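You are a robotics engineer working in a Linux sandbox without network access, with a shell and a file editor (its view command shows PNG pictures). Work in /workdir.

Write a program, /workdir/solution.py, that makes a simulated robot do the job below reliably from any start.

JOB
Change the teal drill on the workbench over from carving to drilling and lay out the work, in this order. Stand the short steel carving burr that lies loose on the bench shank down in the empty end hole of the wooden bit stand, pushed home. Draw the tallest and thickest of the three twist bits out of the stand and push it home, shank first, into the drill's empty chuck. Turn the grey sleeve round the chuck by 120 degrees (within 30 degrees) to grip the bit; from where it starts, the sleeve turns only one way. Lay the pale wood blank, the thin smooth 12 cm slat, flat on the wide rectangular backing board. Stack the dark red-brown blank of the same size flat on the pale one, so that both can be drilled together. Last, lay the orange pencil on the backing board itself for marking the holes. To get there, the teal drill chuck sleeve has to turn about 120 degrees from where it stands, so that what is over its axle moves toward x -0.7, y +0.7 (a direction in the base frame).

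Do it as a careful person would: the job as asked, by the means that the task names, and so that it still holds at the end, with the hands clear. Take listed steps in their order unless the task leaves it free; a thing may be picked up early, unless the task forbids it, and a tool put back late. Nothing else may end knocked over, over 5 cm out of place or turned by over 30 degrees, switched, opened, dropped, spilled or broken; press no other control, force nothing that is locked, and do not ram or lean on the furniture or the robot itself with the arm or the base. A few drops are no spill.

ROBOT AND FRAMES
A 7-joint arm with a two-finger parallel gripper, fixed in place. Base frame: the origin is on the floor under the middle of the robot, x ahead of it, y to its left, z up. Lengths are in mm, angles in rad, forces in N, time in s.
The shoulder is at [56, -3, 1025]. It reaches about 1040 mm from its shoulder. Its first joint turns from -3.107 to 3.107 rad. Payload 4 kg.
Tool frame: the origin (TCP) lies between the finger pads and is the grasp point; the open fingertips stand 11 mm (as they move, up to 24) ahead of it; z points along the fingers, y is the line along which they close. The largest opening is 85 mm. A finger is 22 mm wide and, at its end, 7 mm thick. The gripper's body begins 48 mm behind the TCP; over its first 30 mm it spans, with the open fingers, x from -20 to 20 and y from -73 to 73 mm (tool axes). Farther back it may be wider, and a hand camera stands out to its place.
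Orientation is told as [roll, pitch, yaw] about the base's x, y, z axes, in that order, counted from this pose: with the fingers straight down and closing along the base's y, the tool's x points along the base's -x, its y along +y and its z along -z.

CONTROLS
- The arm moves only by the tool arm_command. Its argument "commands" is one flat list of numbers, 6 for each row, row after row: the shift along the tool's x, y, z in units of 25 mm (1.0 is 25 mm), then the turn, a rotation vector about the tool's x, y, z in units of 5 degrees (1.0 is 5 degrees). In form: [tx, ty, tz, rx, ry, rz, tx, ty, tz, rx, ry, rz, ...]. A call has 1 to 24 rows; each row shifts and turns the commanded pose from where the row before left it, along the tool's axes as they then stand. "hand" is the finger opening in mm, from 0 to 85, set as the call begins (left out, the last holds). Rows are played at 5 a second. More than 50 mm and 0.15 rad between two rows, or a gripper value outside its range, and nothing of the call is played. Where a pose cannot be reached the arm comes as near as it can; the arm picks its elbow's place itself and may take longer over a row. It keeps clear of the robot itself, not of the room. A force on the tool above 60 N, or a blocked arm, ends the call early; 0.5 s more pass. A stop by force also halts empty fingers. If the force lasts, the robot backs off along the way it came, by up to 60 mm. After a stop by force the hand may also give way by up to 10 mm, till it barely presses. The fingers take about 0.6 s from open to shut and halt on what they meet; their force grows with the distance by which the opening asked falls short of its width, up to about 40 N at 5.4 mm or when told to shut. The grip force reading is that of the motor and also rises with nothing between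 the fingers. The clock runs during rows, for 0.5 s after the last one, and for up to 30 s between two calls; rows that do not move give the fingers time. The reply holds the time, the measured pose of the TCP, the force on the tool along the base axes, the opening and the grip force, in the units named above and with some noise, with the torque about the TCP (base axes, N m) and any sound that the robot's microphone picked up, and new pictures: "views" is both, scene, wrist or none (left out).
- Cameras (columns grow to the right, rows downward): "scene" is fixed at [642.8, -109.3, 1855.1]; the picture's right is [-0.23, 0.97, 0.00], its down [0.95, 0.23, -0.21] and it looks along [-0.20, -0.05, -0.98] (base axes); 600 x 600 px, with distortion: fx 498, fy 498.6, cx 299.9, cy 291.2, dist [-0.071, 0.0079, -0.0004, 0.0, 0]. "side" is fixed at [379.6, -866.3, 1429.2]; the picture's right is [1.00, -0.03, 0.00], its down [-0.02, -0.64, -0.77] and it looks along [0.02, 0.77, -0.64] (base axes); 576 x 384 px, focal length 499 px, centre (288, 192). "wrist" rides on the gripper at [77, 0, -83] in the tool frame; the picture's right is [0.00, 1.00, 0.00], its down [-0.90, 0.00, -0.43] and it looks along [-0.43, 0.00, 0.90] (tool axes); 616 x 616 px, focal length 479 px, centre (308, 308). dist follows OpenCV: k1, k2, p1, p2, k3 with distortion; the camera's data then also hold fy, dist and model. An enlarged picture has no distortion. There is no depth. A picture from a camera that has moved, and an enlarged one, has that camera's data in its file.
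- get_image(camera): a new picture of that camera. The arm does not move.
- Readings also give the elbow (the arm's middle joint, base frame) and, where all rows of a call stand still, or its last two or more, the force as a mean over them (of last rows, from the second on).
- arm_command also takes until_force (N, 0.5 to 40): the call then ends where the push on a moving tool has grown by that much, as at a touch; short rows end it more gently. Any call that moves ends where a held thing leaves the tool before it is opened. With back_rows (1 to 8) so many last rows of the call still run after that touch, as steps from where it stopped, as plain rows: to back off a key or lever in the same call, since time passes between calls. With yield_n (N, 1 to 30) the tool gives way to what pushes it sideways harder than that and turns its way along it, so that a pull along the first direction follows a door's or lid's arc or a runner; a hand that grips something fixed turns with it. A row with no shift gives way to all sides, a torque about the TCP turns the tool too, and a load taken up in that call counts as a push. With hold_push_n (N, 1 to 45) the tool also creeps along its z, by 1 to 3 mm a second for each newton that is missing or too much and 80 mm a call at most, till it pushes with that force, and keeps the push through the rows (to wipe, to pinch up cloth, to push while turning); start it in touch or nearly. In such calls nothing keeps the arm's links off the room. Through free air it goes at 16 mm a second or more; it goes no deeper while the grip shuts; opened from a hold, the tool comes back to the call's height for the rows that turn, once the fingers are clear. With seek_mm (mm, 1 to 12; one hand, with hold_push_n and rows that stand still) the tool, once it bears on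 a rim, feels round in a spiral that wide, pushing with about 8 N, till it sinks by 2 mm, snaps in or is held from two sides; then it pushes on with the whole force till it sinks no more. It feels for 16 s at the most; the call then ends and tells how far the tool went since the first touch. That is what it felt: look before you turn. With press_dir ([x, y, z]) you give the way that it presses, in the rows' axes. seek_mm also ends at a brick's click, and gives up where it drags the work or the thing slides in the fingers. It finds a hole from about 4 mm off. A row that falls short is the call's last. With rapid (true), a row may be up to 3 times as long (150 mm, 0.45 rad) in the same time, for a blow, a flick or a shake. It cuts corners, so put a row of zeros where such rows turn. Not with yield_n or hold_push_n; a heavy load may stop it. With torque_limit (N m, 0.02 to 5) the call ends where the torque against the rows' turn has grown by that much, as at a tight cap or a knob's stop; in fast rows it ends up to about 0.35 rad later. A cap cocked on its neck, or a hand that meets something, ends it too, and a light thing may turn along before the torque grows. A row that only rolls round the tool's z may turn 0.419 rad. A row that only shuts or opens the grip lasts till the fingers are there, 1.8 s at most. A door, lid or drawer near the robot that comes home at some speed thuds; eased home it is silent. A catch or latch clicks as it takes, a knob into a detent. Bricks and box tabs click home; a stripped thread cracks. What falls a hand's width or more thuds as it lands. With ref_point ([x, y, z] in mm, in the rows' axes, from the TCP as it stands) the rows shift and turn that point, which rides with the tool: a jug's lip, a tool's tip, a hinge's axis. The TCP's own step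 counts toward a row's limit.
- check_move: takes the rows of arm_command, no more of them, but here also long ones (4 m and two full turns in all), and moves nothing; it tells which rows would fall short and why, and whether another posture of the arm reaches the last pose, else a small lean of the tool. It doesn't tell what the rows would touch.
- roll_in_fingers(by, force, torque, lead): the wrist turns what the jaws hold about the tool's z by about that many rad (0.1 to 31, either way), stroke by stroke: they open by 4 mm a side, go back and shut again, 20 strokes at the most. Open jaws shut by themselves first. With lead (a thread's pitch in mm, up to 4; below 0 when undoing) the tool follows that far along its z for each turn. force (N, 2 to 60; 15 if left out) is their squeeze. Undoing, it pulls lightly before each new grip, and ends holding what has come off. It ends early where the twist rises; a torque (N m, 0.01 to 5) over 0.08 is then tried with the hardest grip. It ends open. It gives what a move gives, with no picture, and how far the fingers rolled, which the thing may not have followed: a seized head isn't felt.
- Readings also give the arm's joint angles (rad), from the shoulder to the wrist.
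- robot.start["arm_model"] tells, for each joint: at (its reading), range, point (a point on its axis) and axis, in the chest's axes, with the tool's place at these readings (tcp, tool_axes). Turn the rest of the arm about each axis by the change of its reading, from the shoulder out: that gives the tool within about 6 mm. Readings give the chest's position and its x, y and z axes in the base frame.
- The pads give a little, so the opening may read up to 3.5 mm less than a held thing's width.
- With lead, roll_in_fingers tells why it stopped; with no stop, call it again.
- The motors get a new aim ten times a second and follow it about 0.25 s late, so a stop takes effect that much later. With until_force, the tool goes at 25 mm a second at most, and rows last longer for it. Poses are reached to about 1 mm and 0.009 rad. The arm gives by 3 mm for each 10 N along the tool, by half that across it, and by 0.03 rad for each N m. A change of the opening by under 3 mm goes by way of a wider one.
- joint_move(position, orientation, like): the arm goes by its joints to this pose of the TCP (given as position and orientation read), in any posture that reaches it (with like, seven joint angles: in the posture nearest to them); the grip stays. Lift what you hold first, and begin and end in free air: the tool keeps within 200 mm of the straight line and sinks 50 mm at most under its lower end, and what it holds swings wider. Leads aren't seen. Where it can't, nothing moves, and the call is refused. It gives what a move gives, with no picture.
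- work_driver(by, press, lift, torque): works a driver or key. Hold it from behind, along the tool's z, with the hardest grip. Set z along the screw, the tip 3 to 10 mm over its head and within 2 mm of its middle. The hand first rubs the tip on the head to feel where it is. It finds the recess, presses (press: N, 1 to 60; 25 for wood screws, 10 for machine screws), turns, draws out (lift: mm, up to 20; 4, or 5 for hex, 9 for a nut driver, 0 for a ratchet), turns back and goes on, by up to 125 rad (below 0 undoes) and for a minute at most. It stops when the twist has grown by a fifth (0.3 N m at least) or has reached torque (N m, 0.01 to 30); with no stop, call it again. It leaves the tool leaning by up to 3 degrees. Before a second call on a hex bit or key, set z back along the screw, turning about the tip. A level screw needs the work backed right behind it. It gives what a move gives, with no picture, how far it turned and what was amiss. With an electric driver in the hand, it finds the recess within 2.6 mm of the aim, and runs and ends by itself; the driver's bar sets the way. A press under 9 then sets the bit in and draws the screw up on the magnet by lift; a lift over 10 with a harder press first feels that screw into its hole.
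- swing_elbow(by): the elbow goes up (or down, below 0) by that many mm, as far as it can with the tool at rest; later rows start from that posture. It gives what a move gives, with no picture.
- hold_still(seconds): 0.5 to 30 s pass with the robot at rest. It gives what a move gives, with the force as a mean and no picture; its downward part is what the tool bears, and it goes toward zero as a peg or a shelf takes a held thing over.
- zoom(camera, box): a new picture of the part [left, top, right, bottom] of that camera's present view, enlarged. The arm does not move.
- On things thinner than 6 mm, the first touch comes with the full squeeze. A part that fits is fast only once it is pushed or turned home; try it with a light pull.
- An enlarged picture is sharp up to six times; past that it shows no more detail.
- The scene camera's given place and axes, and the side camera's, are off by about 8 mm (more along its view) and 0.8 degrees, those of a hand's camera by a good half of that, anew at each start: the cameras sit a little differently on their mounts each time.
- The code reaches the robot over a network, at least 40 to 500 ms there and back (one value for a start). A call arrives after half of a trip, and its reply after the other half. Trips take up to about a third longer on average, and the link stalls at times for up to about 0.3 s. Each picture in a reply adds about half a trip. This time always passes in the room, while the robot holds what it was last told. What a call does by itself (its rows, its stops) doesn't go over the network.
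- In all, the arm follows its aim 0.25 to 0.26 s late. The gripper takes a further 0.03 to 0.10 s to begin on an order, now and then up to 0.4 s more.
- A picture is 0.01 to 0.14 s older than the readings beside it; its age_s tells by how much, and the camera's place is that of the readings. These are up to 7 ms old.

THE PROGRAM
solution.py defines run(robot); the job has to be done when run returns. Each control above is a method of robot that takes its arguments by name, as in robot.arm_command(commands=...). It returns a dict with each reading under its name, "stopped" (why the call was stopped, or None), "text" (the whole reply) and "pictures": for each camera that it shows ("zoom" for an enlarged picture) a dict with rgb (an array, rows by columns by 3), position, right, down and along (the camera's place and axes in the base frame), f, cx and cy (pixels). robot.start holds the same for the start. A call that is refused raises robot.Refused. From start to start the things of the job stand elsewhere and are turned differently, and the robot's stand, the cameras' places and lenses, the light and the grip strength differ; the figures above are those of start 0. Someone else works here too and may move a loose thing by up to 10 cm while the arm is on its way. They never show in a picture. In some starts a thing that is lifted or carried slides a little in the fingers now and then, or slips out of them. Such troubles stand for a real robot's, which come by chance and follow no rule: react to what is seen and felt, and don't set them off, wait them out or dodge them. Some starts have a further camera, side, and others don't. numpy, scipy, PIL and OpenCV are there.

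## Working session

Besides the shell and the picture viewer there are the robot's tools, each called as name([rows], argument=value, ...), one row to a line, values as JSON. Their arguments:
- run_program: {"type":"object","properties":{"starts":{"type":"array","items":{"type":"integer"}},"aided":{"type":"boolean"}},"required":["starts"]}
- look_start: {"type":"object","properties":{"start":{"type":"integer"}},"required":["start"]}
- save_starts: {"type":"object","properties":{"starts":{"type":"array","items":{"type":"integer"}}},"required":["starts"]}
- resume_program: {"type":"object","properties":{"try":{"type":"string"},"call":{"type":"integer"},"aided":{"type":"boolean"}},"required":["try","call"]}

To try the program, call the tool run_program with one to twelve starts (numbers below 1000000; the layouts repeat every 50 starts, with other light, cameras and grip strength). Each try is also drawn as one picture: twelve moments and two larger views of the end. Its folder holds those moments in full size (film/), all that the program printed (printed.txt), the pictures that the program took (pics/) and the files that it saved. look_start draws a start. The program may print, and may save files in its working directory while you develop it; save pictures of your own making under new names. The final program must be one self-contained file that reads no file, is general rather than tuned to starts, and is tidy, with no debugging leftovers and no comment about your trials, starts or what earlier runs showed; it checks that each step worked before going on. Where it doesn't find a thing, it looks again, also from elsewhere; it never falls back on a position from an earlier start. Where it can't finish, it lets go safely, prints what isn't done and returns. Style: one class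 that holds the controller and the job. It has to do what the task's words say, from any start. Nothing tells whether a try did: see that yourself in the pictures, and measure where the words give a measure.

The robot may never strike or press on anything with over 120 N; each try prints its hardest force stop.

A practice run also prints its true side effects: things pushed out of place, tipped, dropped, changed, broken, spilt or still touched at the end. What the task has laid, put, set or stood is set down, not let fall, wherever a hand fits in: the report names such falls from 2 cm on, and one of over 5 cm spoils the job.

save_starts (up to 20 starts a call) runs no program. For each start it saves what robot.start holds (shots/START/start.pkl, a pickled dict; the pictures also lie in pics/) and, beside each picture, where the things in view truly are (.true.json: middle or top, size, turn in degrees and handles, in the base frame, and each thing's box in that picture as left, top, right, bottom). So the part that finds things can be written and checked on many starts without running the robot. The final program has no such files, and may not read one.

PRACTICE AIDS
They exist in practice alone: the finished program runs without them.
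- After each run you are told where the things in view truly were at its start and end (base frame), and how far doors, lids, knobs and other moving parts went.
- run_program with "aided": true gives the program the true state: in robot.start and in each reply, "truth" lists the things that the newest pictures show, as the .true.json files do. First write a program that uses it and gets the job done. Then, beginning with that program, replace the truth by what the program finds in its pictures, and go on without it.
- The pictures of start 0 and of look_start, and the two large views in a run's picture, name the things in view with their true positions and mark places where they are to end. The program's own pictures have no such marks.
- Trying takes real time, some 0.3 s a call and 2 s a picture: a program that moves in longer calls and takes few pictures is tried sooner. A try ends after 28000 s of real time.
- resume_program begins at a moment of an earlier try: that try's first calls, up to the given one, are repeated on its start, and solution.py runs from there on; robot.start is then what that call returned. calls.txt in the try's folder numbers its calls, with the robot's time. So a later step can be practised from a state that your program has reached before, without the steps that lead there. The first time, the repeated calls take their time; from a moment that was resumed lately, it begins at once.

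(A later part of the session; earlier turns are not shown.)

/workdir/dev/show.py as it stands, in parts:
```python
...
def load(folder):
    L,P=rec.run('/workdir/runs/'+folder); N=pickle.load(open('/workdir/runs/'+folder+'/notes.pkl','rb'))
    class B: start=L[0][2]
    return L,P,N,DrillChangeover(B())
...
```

View /workdir/runs/028_start154/film.png

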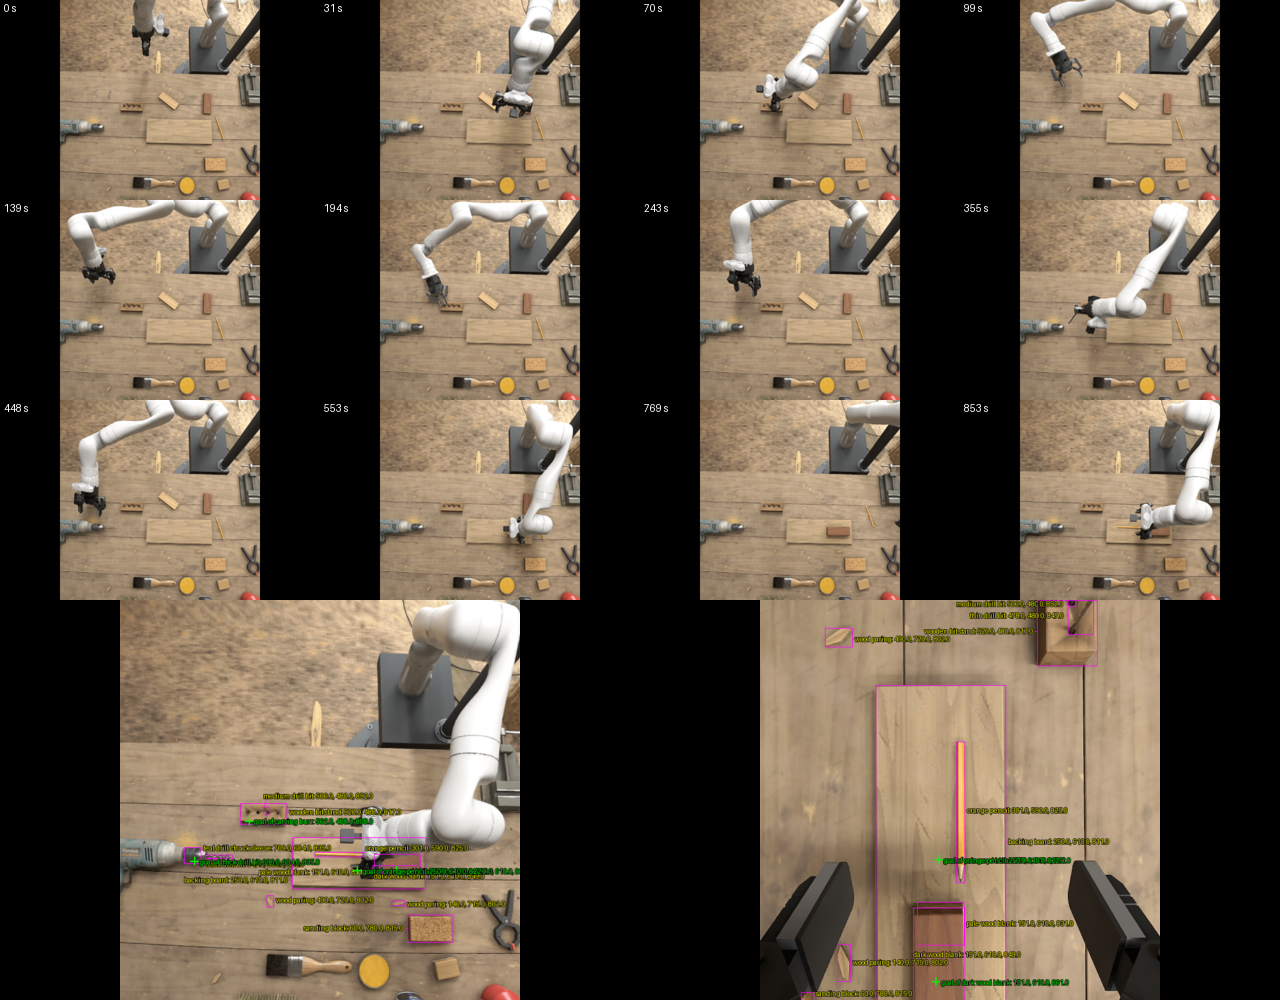

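```bash
cd /workdir; sed -n '345,372p' runs/028_start154/calls.txt | cut -c1-260; awk '/STEP lay_pencil 2/,0' runs/028_start154/diag.txt | cut -c1-170 | uniq -c | grep -v '  fit ' | head -120; grep -c REFUSED runs/0{1,2}*/diag.txt | grep -v ':0'
```

```text
345 672.2 s arm_command
346 673.7 s arm_command
347 673.9 s get_image
348 674.5 s zoom
349 675.7 s zoom
350 678.7 s joint_move
351 680.2 s joint_move
352 681.8 s joint_move
353 685.4 s joint_move
354 687.2 s arm_command
355 688.7 s arm_command
356 688.9 s get_image
357 689.1 s zoom
358 690.1 s arm_command
359 692.9 s joint_move
360 694.8 s joint_move
361 696.8 s joint_move
362 698.4 s joint_move
363 700.7 s joint_move
364 701.6 s arm_command
365 703.1 s arm_command
366 703.2 s get_image
367 703.5 s zoom
368 715.1 s joint_move
369 716.9 s arm_command
370 718.4 s arm_command
371 718.6 s get_image
372 718.8 s zoom
      1 STEP lay_pencil 2
      1 find board
      1    #375 727.6 joint  [219.0, 598.8, 1106.8] F[0.6, -0.5, 0.0] T[-0.03, 0.03, 0.01] w85.2/0.0  
      1    #376 728.4 arm_c {'until_force': 7.0} [218.7, 598.8, 1106.0] F[-0.14, -0.16, 0.13] T[-0.02, 0.01, 0.01] w85.2/0.0  
      1    #377 729.9 arm_c {'hand': 85.0} [218.7, 598.8, 1106.1] F[-0.04, -0.09, -0.03] T[-0.01, 0.01, -0.02] w85.2/0.1  
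      1    #378 get_image {'camera': 'wrist'}
      1   search board wrist [(0.41, [252.0, 612.0]), (0.36, [392.0, 616.0]), (0.33, [252.0, 524.0]), (0.29, [164.0, 524.0])] 0s
      1 FOUND board [249.7 609.6 822. ] no truth
      1 find pencil
      2 REFUSED joint_move it found no way there; nothing moved
      1    #379 732.4 joint  [136.6, 593.0, 1086.1] F[-0.5, 0.2, -0.5] T[0.0, -0.02, -0.03] w85.2/0.1  
      3 REFUSED joint_move it found no way there; nothing moved
      1    #380 733.8 joint  [112.8, 588.6, 1080.6] F[-0.1, -0.3, -0.1] T[0.0, -0.04, 0.0] w85.2/0.1  
      4 REFUSED joint_move it found no way there; nothing moved
      1    #381 735.4 joint  [105.2, 586.9, 1078.2] F[-0.4, 0.1, -0.4] T[0.03, -0.01, 0.0] w85.2/0.2  
      9 REFUSED joint_move it found no way there; nothing moved
      1    #382 737.7 joint  [96.6, 583.6, 1075.0] F[0.2, -0.4, 0.0] T[0.01, 0.02, -0.01] w85.2/0.2  
     12 REFUSED joint_move it found no way there; nothing moved
      1    #383 740.8 joint  [54.4, 563.8, 1055.3] F[-0.2, 0.2, -0.1] T[0.01, -0.06, -0.01] w85.2/0.1  
      1 REFUSED joint_move it found no way there; nothing moved
      1    #384 742.4 joint  [-8.8, 529.7, 1036.6] F[-0.1, 0.9, 0.5] T[0.03, -0.02, -0.02] w85.2/0.1  
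      9 REFUSED joint_move it found no way there; nothing moved
      1    #385 745.8 joint  [-69.2, 499.1, 1024.8] F[-0.4, -0.5, 0.1] T[-0.02, -0.01, -0.01] w85.2/0.1  
      1    #386 746.6 arm_c {'until_force': 7.0} [-69.3, 499.2, 1024.8] F[-0.41, 0.13, 0.22] T[0.02, 0.02, 0.0] w85.2/0.2  
      1    #387 748.1 arm_c {'hand': 85.0} [-69.3, 499.2, 1024.9] F[0.0, -0.19, -0.01] T[-0.02, 0.01, 0.02] w85.2/0.0  
      1    #388 get_image {'camera': 'wrist'}
      1   search pencil wrist [(0.81, [-43.0, 511.0]), (0.37, [74.0, 616.0]), (0.29, [136.0, 544.0]), (0.29, [-40.0, 646.0])] 0s
      1    #389 zoom {'camera': 'wrist', 'box': [174, 179, 444, 448]}
      1 FOUND pencil [-44.6 520.  804.3] no truth
      1    #390 752.9 joint  [-17.4, 498.3, 987.7] F[0.0, 0.1, -0.1] T[0.03, 0.01, -0.01] w85.2/0.1  
      1    #391 754.8 arm_c {'until_force': 7.0} [-16.5, 497.4, 956.9] F[0.1, -0.2, -0.6] T[-0.02, -0.05, 0.01] w85.2/0.0  
      1    #392 756.2 arm_c {'hand': 85.0} [-16.6, 497.3, 957.3] F[0.03, -0.05, -0.03] T[-0.01, -0.02, -0.03] w85.2/0.0  
      1    #393 get_image {'camera': 'wrist'}
      1    #394 zoom {'camera': 'wrist', 'box': [175, 180, 445, 450]}
      1    #395 757.6 arm_c  [-17.1, 496.6, 987.5] F[0.5, 0.8, 0.0] T[0.02, 0.03, -0.01] w85.2/0.0  
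      1    #396 766.6 joint  [-124.8, 560.5, 1018.5] F[0.3, 0.1, -0.1] T[-0.01, -0.01, 0.03] w85.2/0.0  
      1    #397 767.5 arm_c {'until_force': 7.0} [-124.8, 560.5, 1018.6] F[0.04, 0.33, 0.04] T[0.0, 0.0, 0.02] w85.2/0.0  
      1    #398 768.9 arm_c {'hand': 85.0} [-124.8, 560.5, 1018.6] F[-0.14, -0.1, -0.11] T[0.01, 0.02, 0.0] w85.2/0.0  
      1    #399 get_image {'camera': 'wrist'}
      1    #400 zoom {'camera': 'wrist', 'box': [275, 221, 485, 431]}
      1    #401 774.1 joint  [-77.7, 507.5, 988.0] F[-0.2, -1.1, -0.2] T[0.02, -0.04, -0.01] w85.2/0.1  
      1    #402 776.0 arm_c {'until_force': 7.0} [-77.3, 507.8, 957.2] F[0.2, -1.0, 0.6] T[-0.01, 0.03, -0.02] w85.2/0.2  
      1    #403 777.5 arm_c {'hand': 85.0} [-77.4, 507.8, 957.5] F[0.05, -0.01, 0.33] T[0.02, -0.03, -0.02] w85.2/0.0  
      1    #404 get_image {'camera': 'wrist'}
      1    #405 zoom {'camera': 'wrist', 'box': [174, 178, 444, 448]}
      1    #406 778.8 arm_c  [-77.7, 506.9, 988.0] F[0.0, 0.1, 0.5] T[0.02, -0.01, 0.01] w85.2/0.0  
      1    #407 781.0 joint  [18.5, 493.3, 1021.1] F[-0.1, -0.9, -0.4] T[0.01, 0.04, 0.02] w85.2/0.2  
      1    #408 783.6 joint  [146.7, 482.2, 992.8] F[0.1, -0.4, -0.6] T[0.03, 0.0, 0.0] w85.2/0.0  
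      1    #409 784.6 joint  [153.2, 479.1, 984.9] F[0.5, 0.8, -0.3] T[0.03, -0.02, -0.03] w85.2/0.1  
      1    #410 786.4 arm_c {'until_force': 7.0} [152.9, 478.1, 954.0] F[-0.4, -0.5, -0.6] T[0.0, 0.0, -0.01] w85.2/0.1  
      1    #411 787.9 arm_c {'hand': 85.0} [152.9, 478.1, 953.9] F[-0.12, 0.05, 0.11] T[0.0, 0.0, -0.01] w85.2/0.0  
      1    #412 get_image {'camera': 'wrist'}
      1    #413 zoom {'camera': 'wrist', 'box': [169, 170, 371, 372]}
      1 CAL [ 2.5  0.9 -2.8  0.9  2.2  2.6] 800.8
      1 MEASURED pencil no truth
      1    #414 794.3 arm_c  [151.7, 477.0, 985.2] F[0.3, 0.3, -0.9] T[0.01, 0.0, -0.01] w85.2/0.0  
      1    #415 798.4 joint  [52.7, 505.8, 1021.1] F[0.9, -0.2, -0.3] T[0.0, 0.01, 0.0] w85.2/0.0  
      1 REFUSED joint_move it found no way there; nothing moved
      1    #416 800.9 joint  [10.0, 516.3, 1020.5] F[-0.4, 0.1, -0.8] T[0.01, -0.02, 0.02] w85.2/0.1  
      1 REFUSED joint_move it found no way there; nothing moved
      1    #417 802.8 joint  [-14.9, 520.9, 1014.5] F[0.3, -0.8, 0.1] T[-0.02, -0.02, 0.01] w85.2/0.0  
      1 REFUSED joint_move it found no way there; nothing moved
      1    #418 804.3 joint  [-30.8, 522.5, 1006.0] F[0.6, -0.4, 0.0] T[0.0, -0.01, 0.03] w85.2/0.0  
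      1 REFUSED joint_move it found no way there; nothing moved
      1    #419 805.5 joint  [-36.6, 522.9, 1002.2] F[-0.3, -0.1, -0.6] T[0.0, 0.04, 0.0] w85.2/0.1  
      4 REFUSED joint_move it found no way there; nothing moved
      1    #420 807.0 joint  [-37.3, 523.4, 999.8] F[0.1, 0.2, -0.1] T[-0.03, 0.02, 0.01] w85.2/0.1  
      5 REFUSED joint_move it found no way there; nothing moved
      1    #421 809.3 joint  [-44.6, 520.5, 987.7] F[0.5, -0.5, -0.7] T[-0.01, -0.01, -0.01] w85.2/0.1  
      1    #422 814.8 arm_c {'until_force': 7.0} [-44.4, 521.0, 867.7] F[0.0, -0.4, -0.2] T[0.0, 0.02, 0.01] w85.2/0.0  
      1    #423 816.6 arm_c {'hand': 21.6} [-44.5, 521.5, 867.8] F[-0.05, -0.02, -0.07] T[-0.01, 0.0, 0.02] w21.4/0.1  
      1    #424 get_image {'camera': 'wrist'}
      1 WATCH pencil no truth
      1    #425 819.5 arm_c {'until_force': 4.0} [-44.4, 520.0, 827.3] F[0.0, 1.1, 0.7] T[0.01, -0.02, -0.05] w21.4/0.1  
      1    #426 get_image {'camera': 'wrist'}
      1 WATCH pencil no truth
      1    #427 821.0 arm_c  [-44.6, 520.0, 827.5] F[-0.1, -0.3, 1.0] T[0.04, -0.03, -0.01] w21.4/0.0  
      1    #428 823.2 arm_c {'until_force': 2.5} [-45.2, 519.9, 824.2] F[-0.2, 0.2, 1.1] T[0.0, 0.01, -0.01] w21.4/0.0 stopped in row 8: the force on the tool changed by as much 
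      1    #429 824.9 arm_c {'hand': 0.0} [-45.3, 520.0, 824.4] F[0.04, -0.06, 0.51] T[0.0, 0.02, 0.0] w8.0/20.9  
      1    #430 826.5 arm_c  [-45.4, 519.5, 874.4] F[-0.2, 0.7, -0.5] T[-0.02, -0.02, 0.03] w8.0/20.6  
      1    #431 828.0 arm_c  [-45.2, 519.5, 987.8] F[0.5, 0.1, -0.7] T[-0.02, -0.01, 0.0] w8.0/21.0  
      1    #432 832.1 joint  [310.1, 589.8, 987.1] F[-0.5, -0.6, -0.1] T[0.0, -0.03, -0.03] w8.0/20.7  
      1    #433 837.4 arm_c {'until_force': 7.0} [308.6, 590.0, 875.8] F[0.1, 0.4, 0.1] T[-0.01, -0.04, 0.0] w8.0/21.1  
      1    #434 get_image {'camera': 'wrist'}
      1 LOAD pencil was no truth NOW no truth
      1    #435 838.8 arm_c {'until_force': 7.0} [309.5, 589.9, 876.3] F[-0.2, -0.6, 0.0] T[0.05, -0.02, 0.01] w8.0/21.3  
      1    #436 840.7 arm_c {'until_force': 3.0} [309.8, 590.4, 849.4] F[-0.3, 0.1, 0.0] T[0.03, 0.03, -0.03] w8.0/20.4  
      1    #437 843.0 arm_c {'until_force': 3.0} [310.0, 589.6, 846.2] F[0.0, -0.2, 1.0] T[-0.02, 0.02, 0.01] w8.0/20.7 stopped in row 8: the force on the tool changed by as much
      1    #438 844.7 arm_c {'hand': 20.0} [310.1, 589.7, 846.2] F[-0.06, -0.3, 0.16] T[0.01, -0.02, 0.01] w19.6/0.0  
      1    #439 846.3 arm_c  [308.7, 590.0, 987.3] F[0.1, -0.6, -0.8] T[0.0, -0.02, -0.02] w19.6/0.1  
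      1 find pencil
      1    #440 848.7 joint  [275.9, 589.5, 1024.9] F[0.2, -0.1, 0.0] T[0.03, 0.01, 0.0] w19.6/0.1  
      1    #441 849.6 arm_c {'until_force': 7.0} [276.1, 589.6, 1025.0] F[-0.05, 0.21, 0.34] T[0.01, 0.02, 0.01] w19.6/0.0  
      1    #442 851.6 arm_c {'hand': 85.0} [276.0, 589.5, 1024.9] F[-0.04, -0.03, 0.01] T[0.01, 0.01, 0.03] w84.9/0.0  
      1    #443 get_image {'camera': 'wrist'}
      1   search pencil wrist [(1.09, [299.0, 589.0]), (0.4, [363.0, 681.0]), (0.37, [247.0, 586.0]), (0.33, [179.0, 681.0])] 0s
      1    #444 zoom {'camera': 'wrist', 'box': [164, 169, 452, 457]}
      1 FOUND pencil [310.1 589.7 825.5] no truth
      1 STEP rise 0
runs/010_start4/diag.txt:144
runs/013_start4/diag.txt:39
runs/015_start9/diag.txt:1
runs/016_start15/diag.txt:1
runs/020_start16/diag.txt:2
runs/020_start6/diag.txt:2
runs/028_start154/diag.txt:163
```

```bash
cd /workdir; python3 - <<'E'
import pickle,numpy as np
np.set_printoptions(precision=2,suppress=True,linewidth=200)
L=pickle.load(open('runs/028_start154/log.pkl','rb'))
print(L[0][2]['chest position'],L[0][2]['chest axes'], L[0][2]['pictures']['scene']['position'])
for i,(n,k,r) in enumerate(L):
    if i>=330 and n=='joint_move': print(i,np.array(r['position']),np.array(r['joint angles']),'like',np.array(k['like']),r['elbow'])
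E
ls runs/028_start154/film
```

```text
[0.1, 0.0, 1024.9] [[1.0, 0.0004, 0.0], [-0.0004, 1.0, 0.0], [0.0, 0.0, 1.0]] [ 348.9  689.8 1807.6]
333 [ 16.1 593.7 987.7] [ 1.65  0.73  0.02  0.96 -0.01  1.44  0.23] like [ 1.64  0.74 -0.    0.96  0.    1.45  0.22] [43.0, 280.5, 1336.5]
340 [ 244.5  577.2 1106.5] [ 1.24  0.39  0.03  1.27 -0.1   1.05  0.22] like [ 1.22  0.39 -0.    1.27 -0.09  1.04  0.2 ] [113.8, 148.6, 1415.7]
344 [  21.4  561.  1024.9] [ 1.6   0.34 -0.01  1.62 -0.08  0.74  0.19] like [ 1.61  0.34 -0.    1.62 -0.09  0.75  0.19] [62.0, 138.7, 1422.5]
350 [  -6.9  554.8 1012.6] [ 1.62  0.4  -0.05  1.52 -0.04  0.89  0.45] like [ 1.65  0.4  -0.01  1.52 -0.07  0.89  0.47] [56.1, 165.2, 1415.2]
351 [  -9.7  554.7 1011.1] [ 1.62  0.41 -0.06  1.51 -0.04  0.9   0.48] like [ 1.66  0.4  -0.01  1.51 -0.06  0.9   0.5 ] [56.0, 165.9, 1411.7]
352 [ -12.8  553.9 1010.2] [ 1.62  0.41 -0.07  1.5  -0.02  0.92  0.49] like [ 1.67  0.41 -0.01  1.51 -0.06  0.92  0.53] [57.4, 167.1, 1405.4]
353 [-79.5 519.5 987.6] [ 1.66  0.61 -0.3   1.23  0.17  1.32  1.19] like [ 1.67  0.6  -0.28  1.24  0.15  1.32  1.2 ] [45.5, 237.2, 1371.3]
359 [ -92.6  480.3 1006.8] [ 1.64  0.53 -0.39  1.32  0.18  1.32  1.82] like [ 1.67  0.52 -0.33  1.32  0.16  1.32  1.84] [53.8, 211.0, 1391.8]
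360 [ -98.4  460.2 1014.2] [ 1.66  0.48 -0.39  1.37  0.18  1.33  2.14] like [ 1.68  0.48 -0.34  1.37  0.15  1.33  2.16] [48.9, 190.9, 1397.8]
361 [ -98.4  458.9 1013.9] [ 1.65  0.48 -0.4   1.37  0.18  1.33  2.15] like [ 1.67  0.48 -0.37  1.37  0.17  1.33  2.16] [50.6, 190.5, 1398.3]
362 [ -98.7  457.8 1013.9] [ 1.65  0.48 -0.41  1.37  0.18  1.33  2.17] like [ 1.68  0.48 -0.35  1.37  0.16  1.33  2.18] [49.2, 193.7, 1399.6]
363 [-102.9  443.3 1018.7] [ 1.49  0.51 -0.69  1.39  0.32  1.36  2.34] like [ 1.5   0.48 -0.67  1.41  0.29  1.35  2.36] [81.4, 200.2, 1392.9]
368 [-10.7 531.9 987.9] [ 1.71  0.58  0.01  1.24  0.    1.32 -1.35] like [ 1.71  0.58  0.    1.24  0.01  1.32 -1.36] [32.6, 231.1, 1376.4]
374 [-19.2 521.7 996.9] [ 1.72  0.57 -0.05  1.23  0.07  1.35 -1.42] like [ 1.72  0.57 -0.04  1.24  0.07  1.35 -1.42] [33.5, 225.1, 1380.6]
375 [ 219.   598.8 1106.8] [ 1.51  0.61  0.01  0.92  0.4   1.44 -1.17] like [ 1.51  0.61  0.    0.92  0.41  1.44 -1.18] [79.5, 239.8, 1370.3]
379 [ 136.6  593.  1086.1] [ 1.64  0.56 -0.02  1.05  0.43  1.38 -1.28] like [ 1.65  0.56  0.01  1.05  0.42  1.38 -1.27] [51.6, 224.3, 1380.8]
380 [ 112.8  588.6 1080.6] [ 1.69  0.55 -0.02  1.09  0.45  1.37 -1.31] like [ 1.7   0.55  0.    1.1   0.43  1.36 -1.29] [42.5, 220.6, 1383.8]
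381 [ 105.2  586.9 1078.2] [ 1.7   0.55 -0.03  1.11  0.45  1.36 -1.32] like [ 1.71  0.55  0.    1.11  0.43  1.35 -1.3 ] [38.6, 218.4, 1384.6]
382 [  96.6  583.6 1075. ] [ 1.71  0.54 -0.03  1.13  0.46  1.35 -1.33] like [ 1.7   0.55 -0.04  1.13  0.46  1.36 -1.34] [35.5, 216.4, 1383.2]
383 [  54.4  563.8 1055.3] [ 1.7   0.53 -0.19  1.22  0.54  1.35 -1.45] like [ 1.7   0.53 -0.19  1.21  0.53  1.35 -1.44] [38.0, 208.8, 1387.6]
384 [  -8.8  529.7 1036.6] [ 1.68  0.52 -0.43  1.34  0.66  1.35 -1.62] like [ 1.68  0.52 -0.43  1.34  0.65  1.35 -1.61] [42.3, 205.4, 1393.2]
385 [ -69.2  499.1 1024.8] [ 1.56  0.58 -0.86  1.45  0.88  1.42 -1.84] like [ 1.53  0.57 -0.93  1.47  0.9   1.44 -1.87] [67.7, 225.3, 1381.6]
390 [-17.4 498.3 987.7] [ 1.54  0.53 -0.3   1.36  0.16  1.28 -2.55] like [ 1.54  0.53 -0.31  1.36  0.17  1.28 -2.56] [73.2, 215.3, 1383.8]
396 [-124.8  560.5 1018.5] [ 1.86  0.71 -0.06  0.91  0.04  1.51  0.18] like [ 1.89  0.71 -0.    0.91 -0.    1.51  0.21] [-11.5, 262.0, 1344.2]
401 [-77.7 507.5 988. ] [ 1.66  0.58 -0.3   1.28  0.16  1.31  1.53] like [ 1.67  0.57 -0.29  1.28  0.15  1.31  1.54] [41.8, 230.0, 1377.4]
407 [  18.5  493.3 1021.1] [ 1.27  0.54 -0.23  1.31 -0.29  1.4   1.88] like [ 1.3   0.53 -0.18  1.31 -0.32  1.4   1.89] [126.4, 203.4, 1387.6]
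408 [146.7 482.2 992.8] [ 0.81  0.73 -0.08  1.52 -0.91  1.49  2.33] like [ 0.85  0.73 -0.01  1.53 -0.95  1.53  2.36] [256.3, 196.1, 1337.4]
409 [153.2 479.1 984.9] [ 0.79  0.76 -0.06  1.54 -0.95  1.51  2.37] like [ 0.83  0.75  0.    1.55 -0.97  1.53  2.38] [267.3, 201.2, 1330.8]
415 [  52.7  505.8 1021.1] [ 1.31  0.54  0.03  1.33 -0.5   1.42  1.25] like [ 1.27  0.54 -0.04  1.32 -0.47  1.41  1.22] [123.7, 207.4, 1385.7]
416 [  10.   516.3 1020.5] [ 1.5   0.53 -0.02  1.26 -0.26  1.38  0.72] like [ 1.5   0.53 -0.02  1.27 -0.26  1.37  0.71] [79.4, 212.7, 1387.0]
417 [ -14.9  520.9 1014.5] [ 1.63  0.53  0.    1.25 -0.14  1.35  0.43] like [ 1.62  0.53 -0.01  1.25 -0.14  1.35  0.43] [54.7, 215.5, 1388.0]
418 [ -30.8  522.5 1006. ] [ 1.7   0.55 -0.    1.25 -0.07  1.33  0.26] like [ 1.7   0.55 -0.01  1.24 -0.07  1.33  0.25] [37.3, 219.4, 1382.9]
419 [ -36.6  522.9 1002.2] [ 1.71  0.55 -0.03  1.25 -0.03  1.33  0.19] like [ 1.72  0.55 -0.    1.24 -0.05  1.33  0.2 ] [35.7, 219.8, 1383.6]
420 [-37.3 523.4 999.8] [ 1.71  0.56 -0.03  1.25 -0.02  1.32  0.17] like [ 1.73  0.56  0.01  1.25 -0.05  1.33  0.19] [33.3, 217.4, 1382.4]
421 [-44.6 520.5 987.7] [ 1.61  0.6  -0.29  1.24  0.17  1.33 -0.04] like [ 1.61  0.59 -0.28  1.25  0.16  1.33 -0.04] [59.5, 236.1, 1374.6]
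432 [310.1 589.8 987.1] [ 1.18  0.89  0.02  0.67 -0.02  1.59 -1.16] like [ 1.17  0.89 -0.    0.66  0.    1.59 -1.17] [191.3, 300.9, 1288.5]
440 [ 275.9  589.5 1024.9] [ 1.43  0.74  0.01  0.93  0.44  1.42 -1.48] like [ 1.43  0.74 -0.    0.94  0.45  1.42 -1.49] [105.2, 282.0, 1336.9]
00_0s.png
01_31s.png
02_70s.png
03_99s.png
04_139s.png
05_194s.png
06_243s.png
07_355s.png
08_448s.png
09_553s.png
10_769s.png
11_853s.png
```

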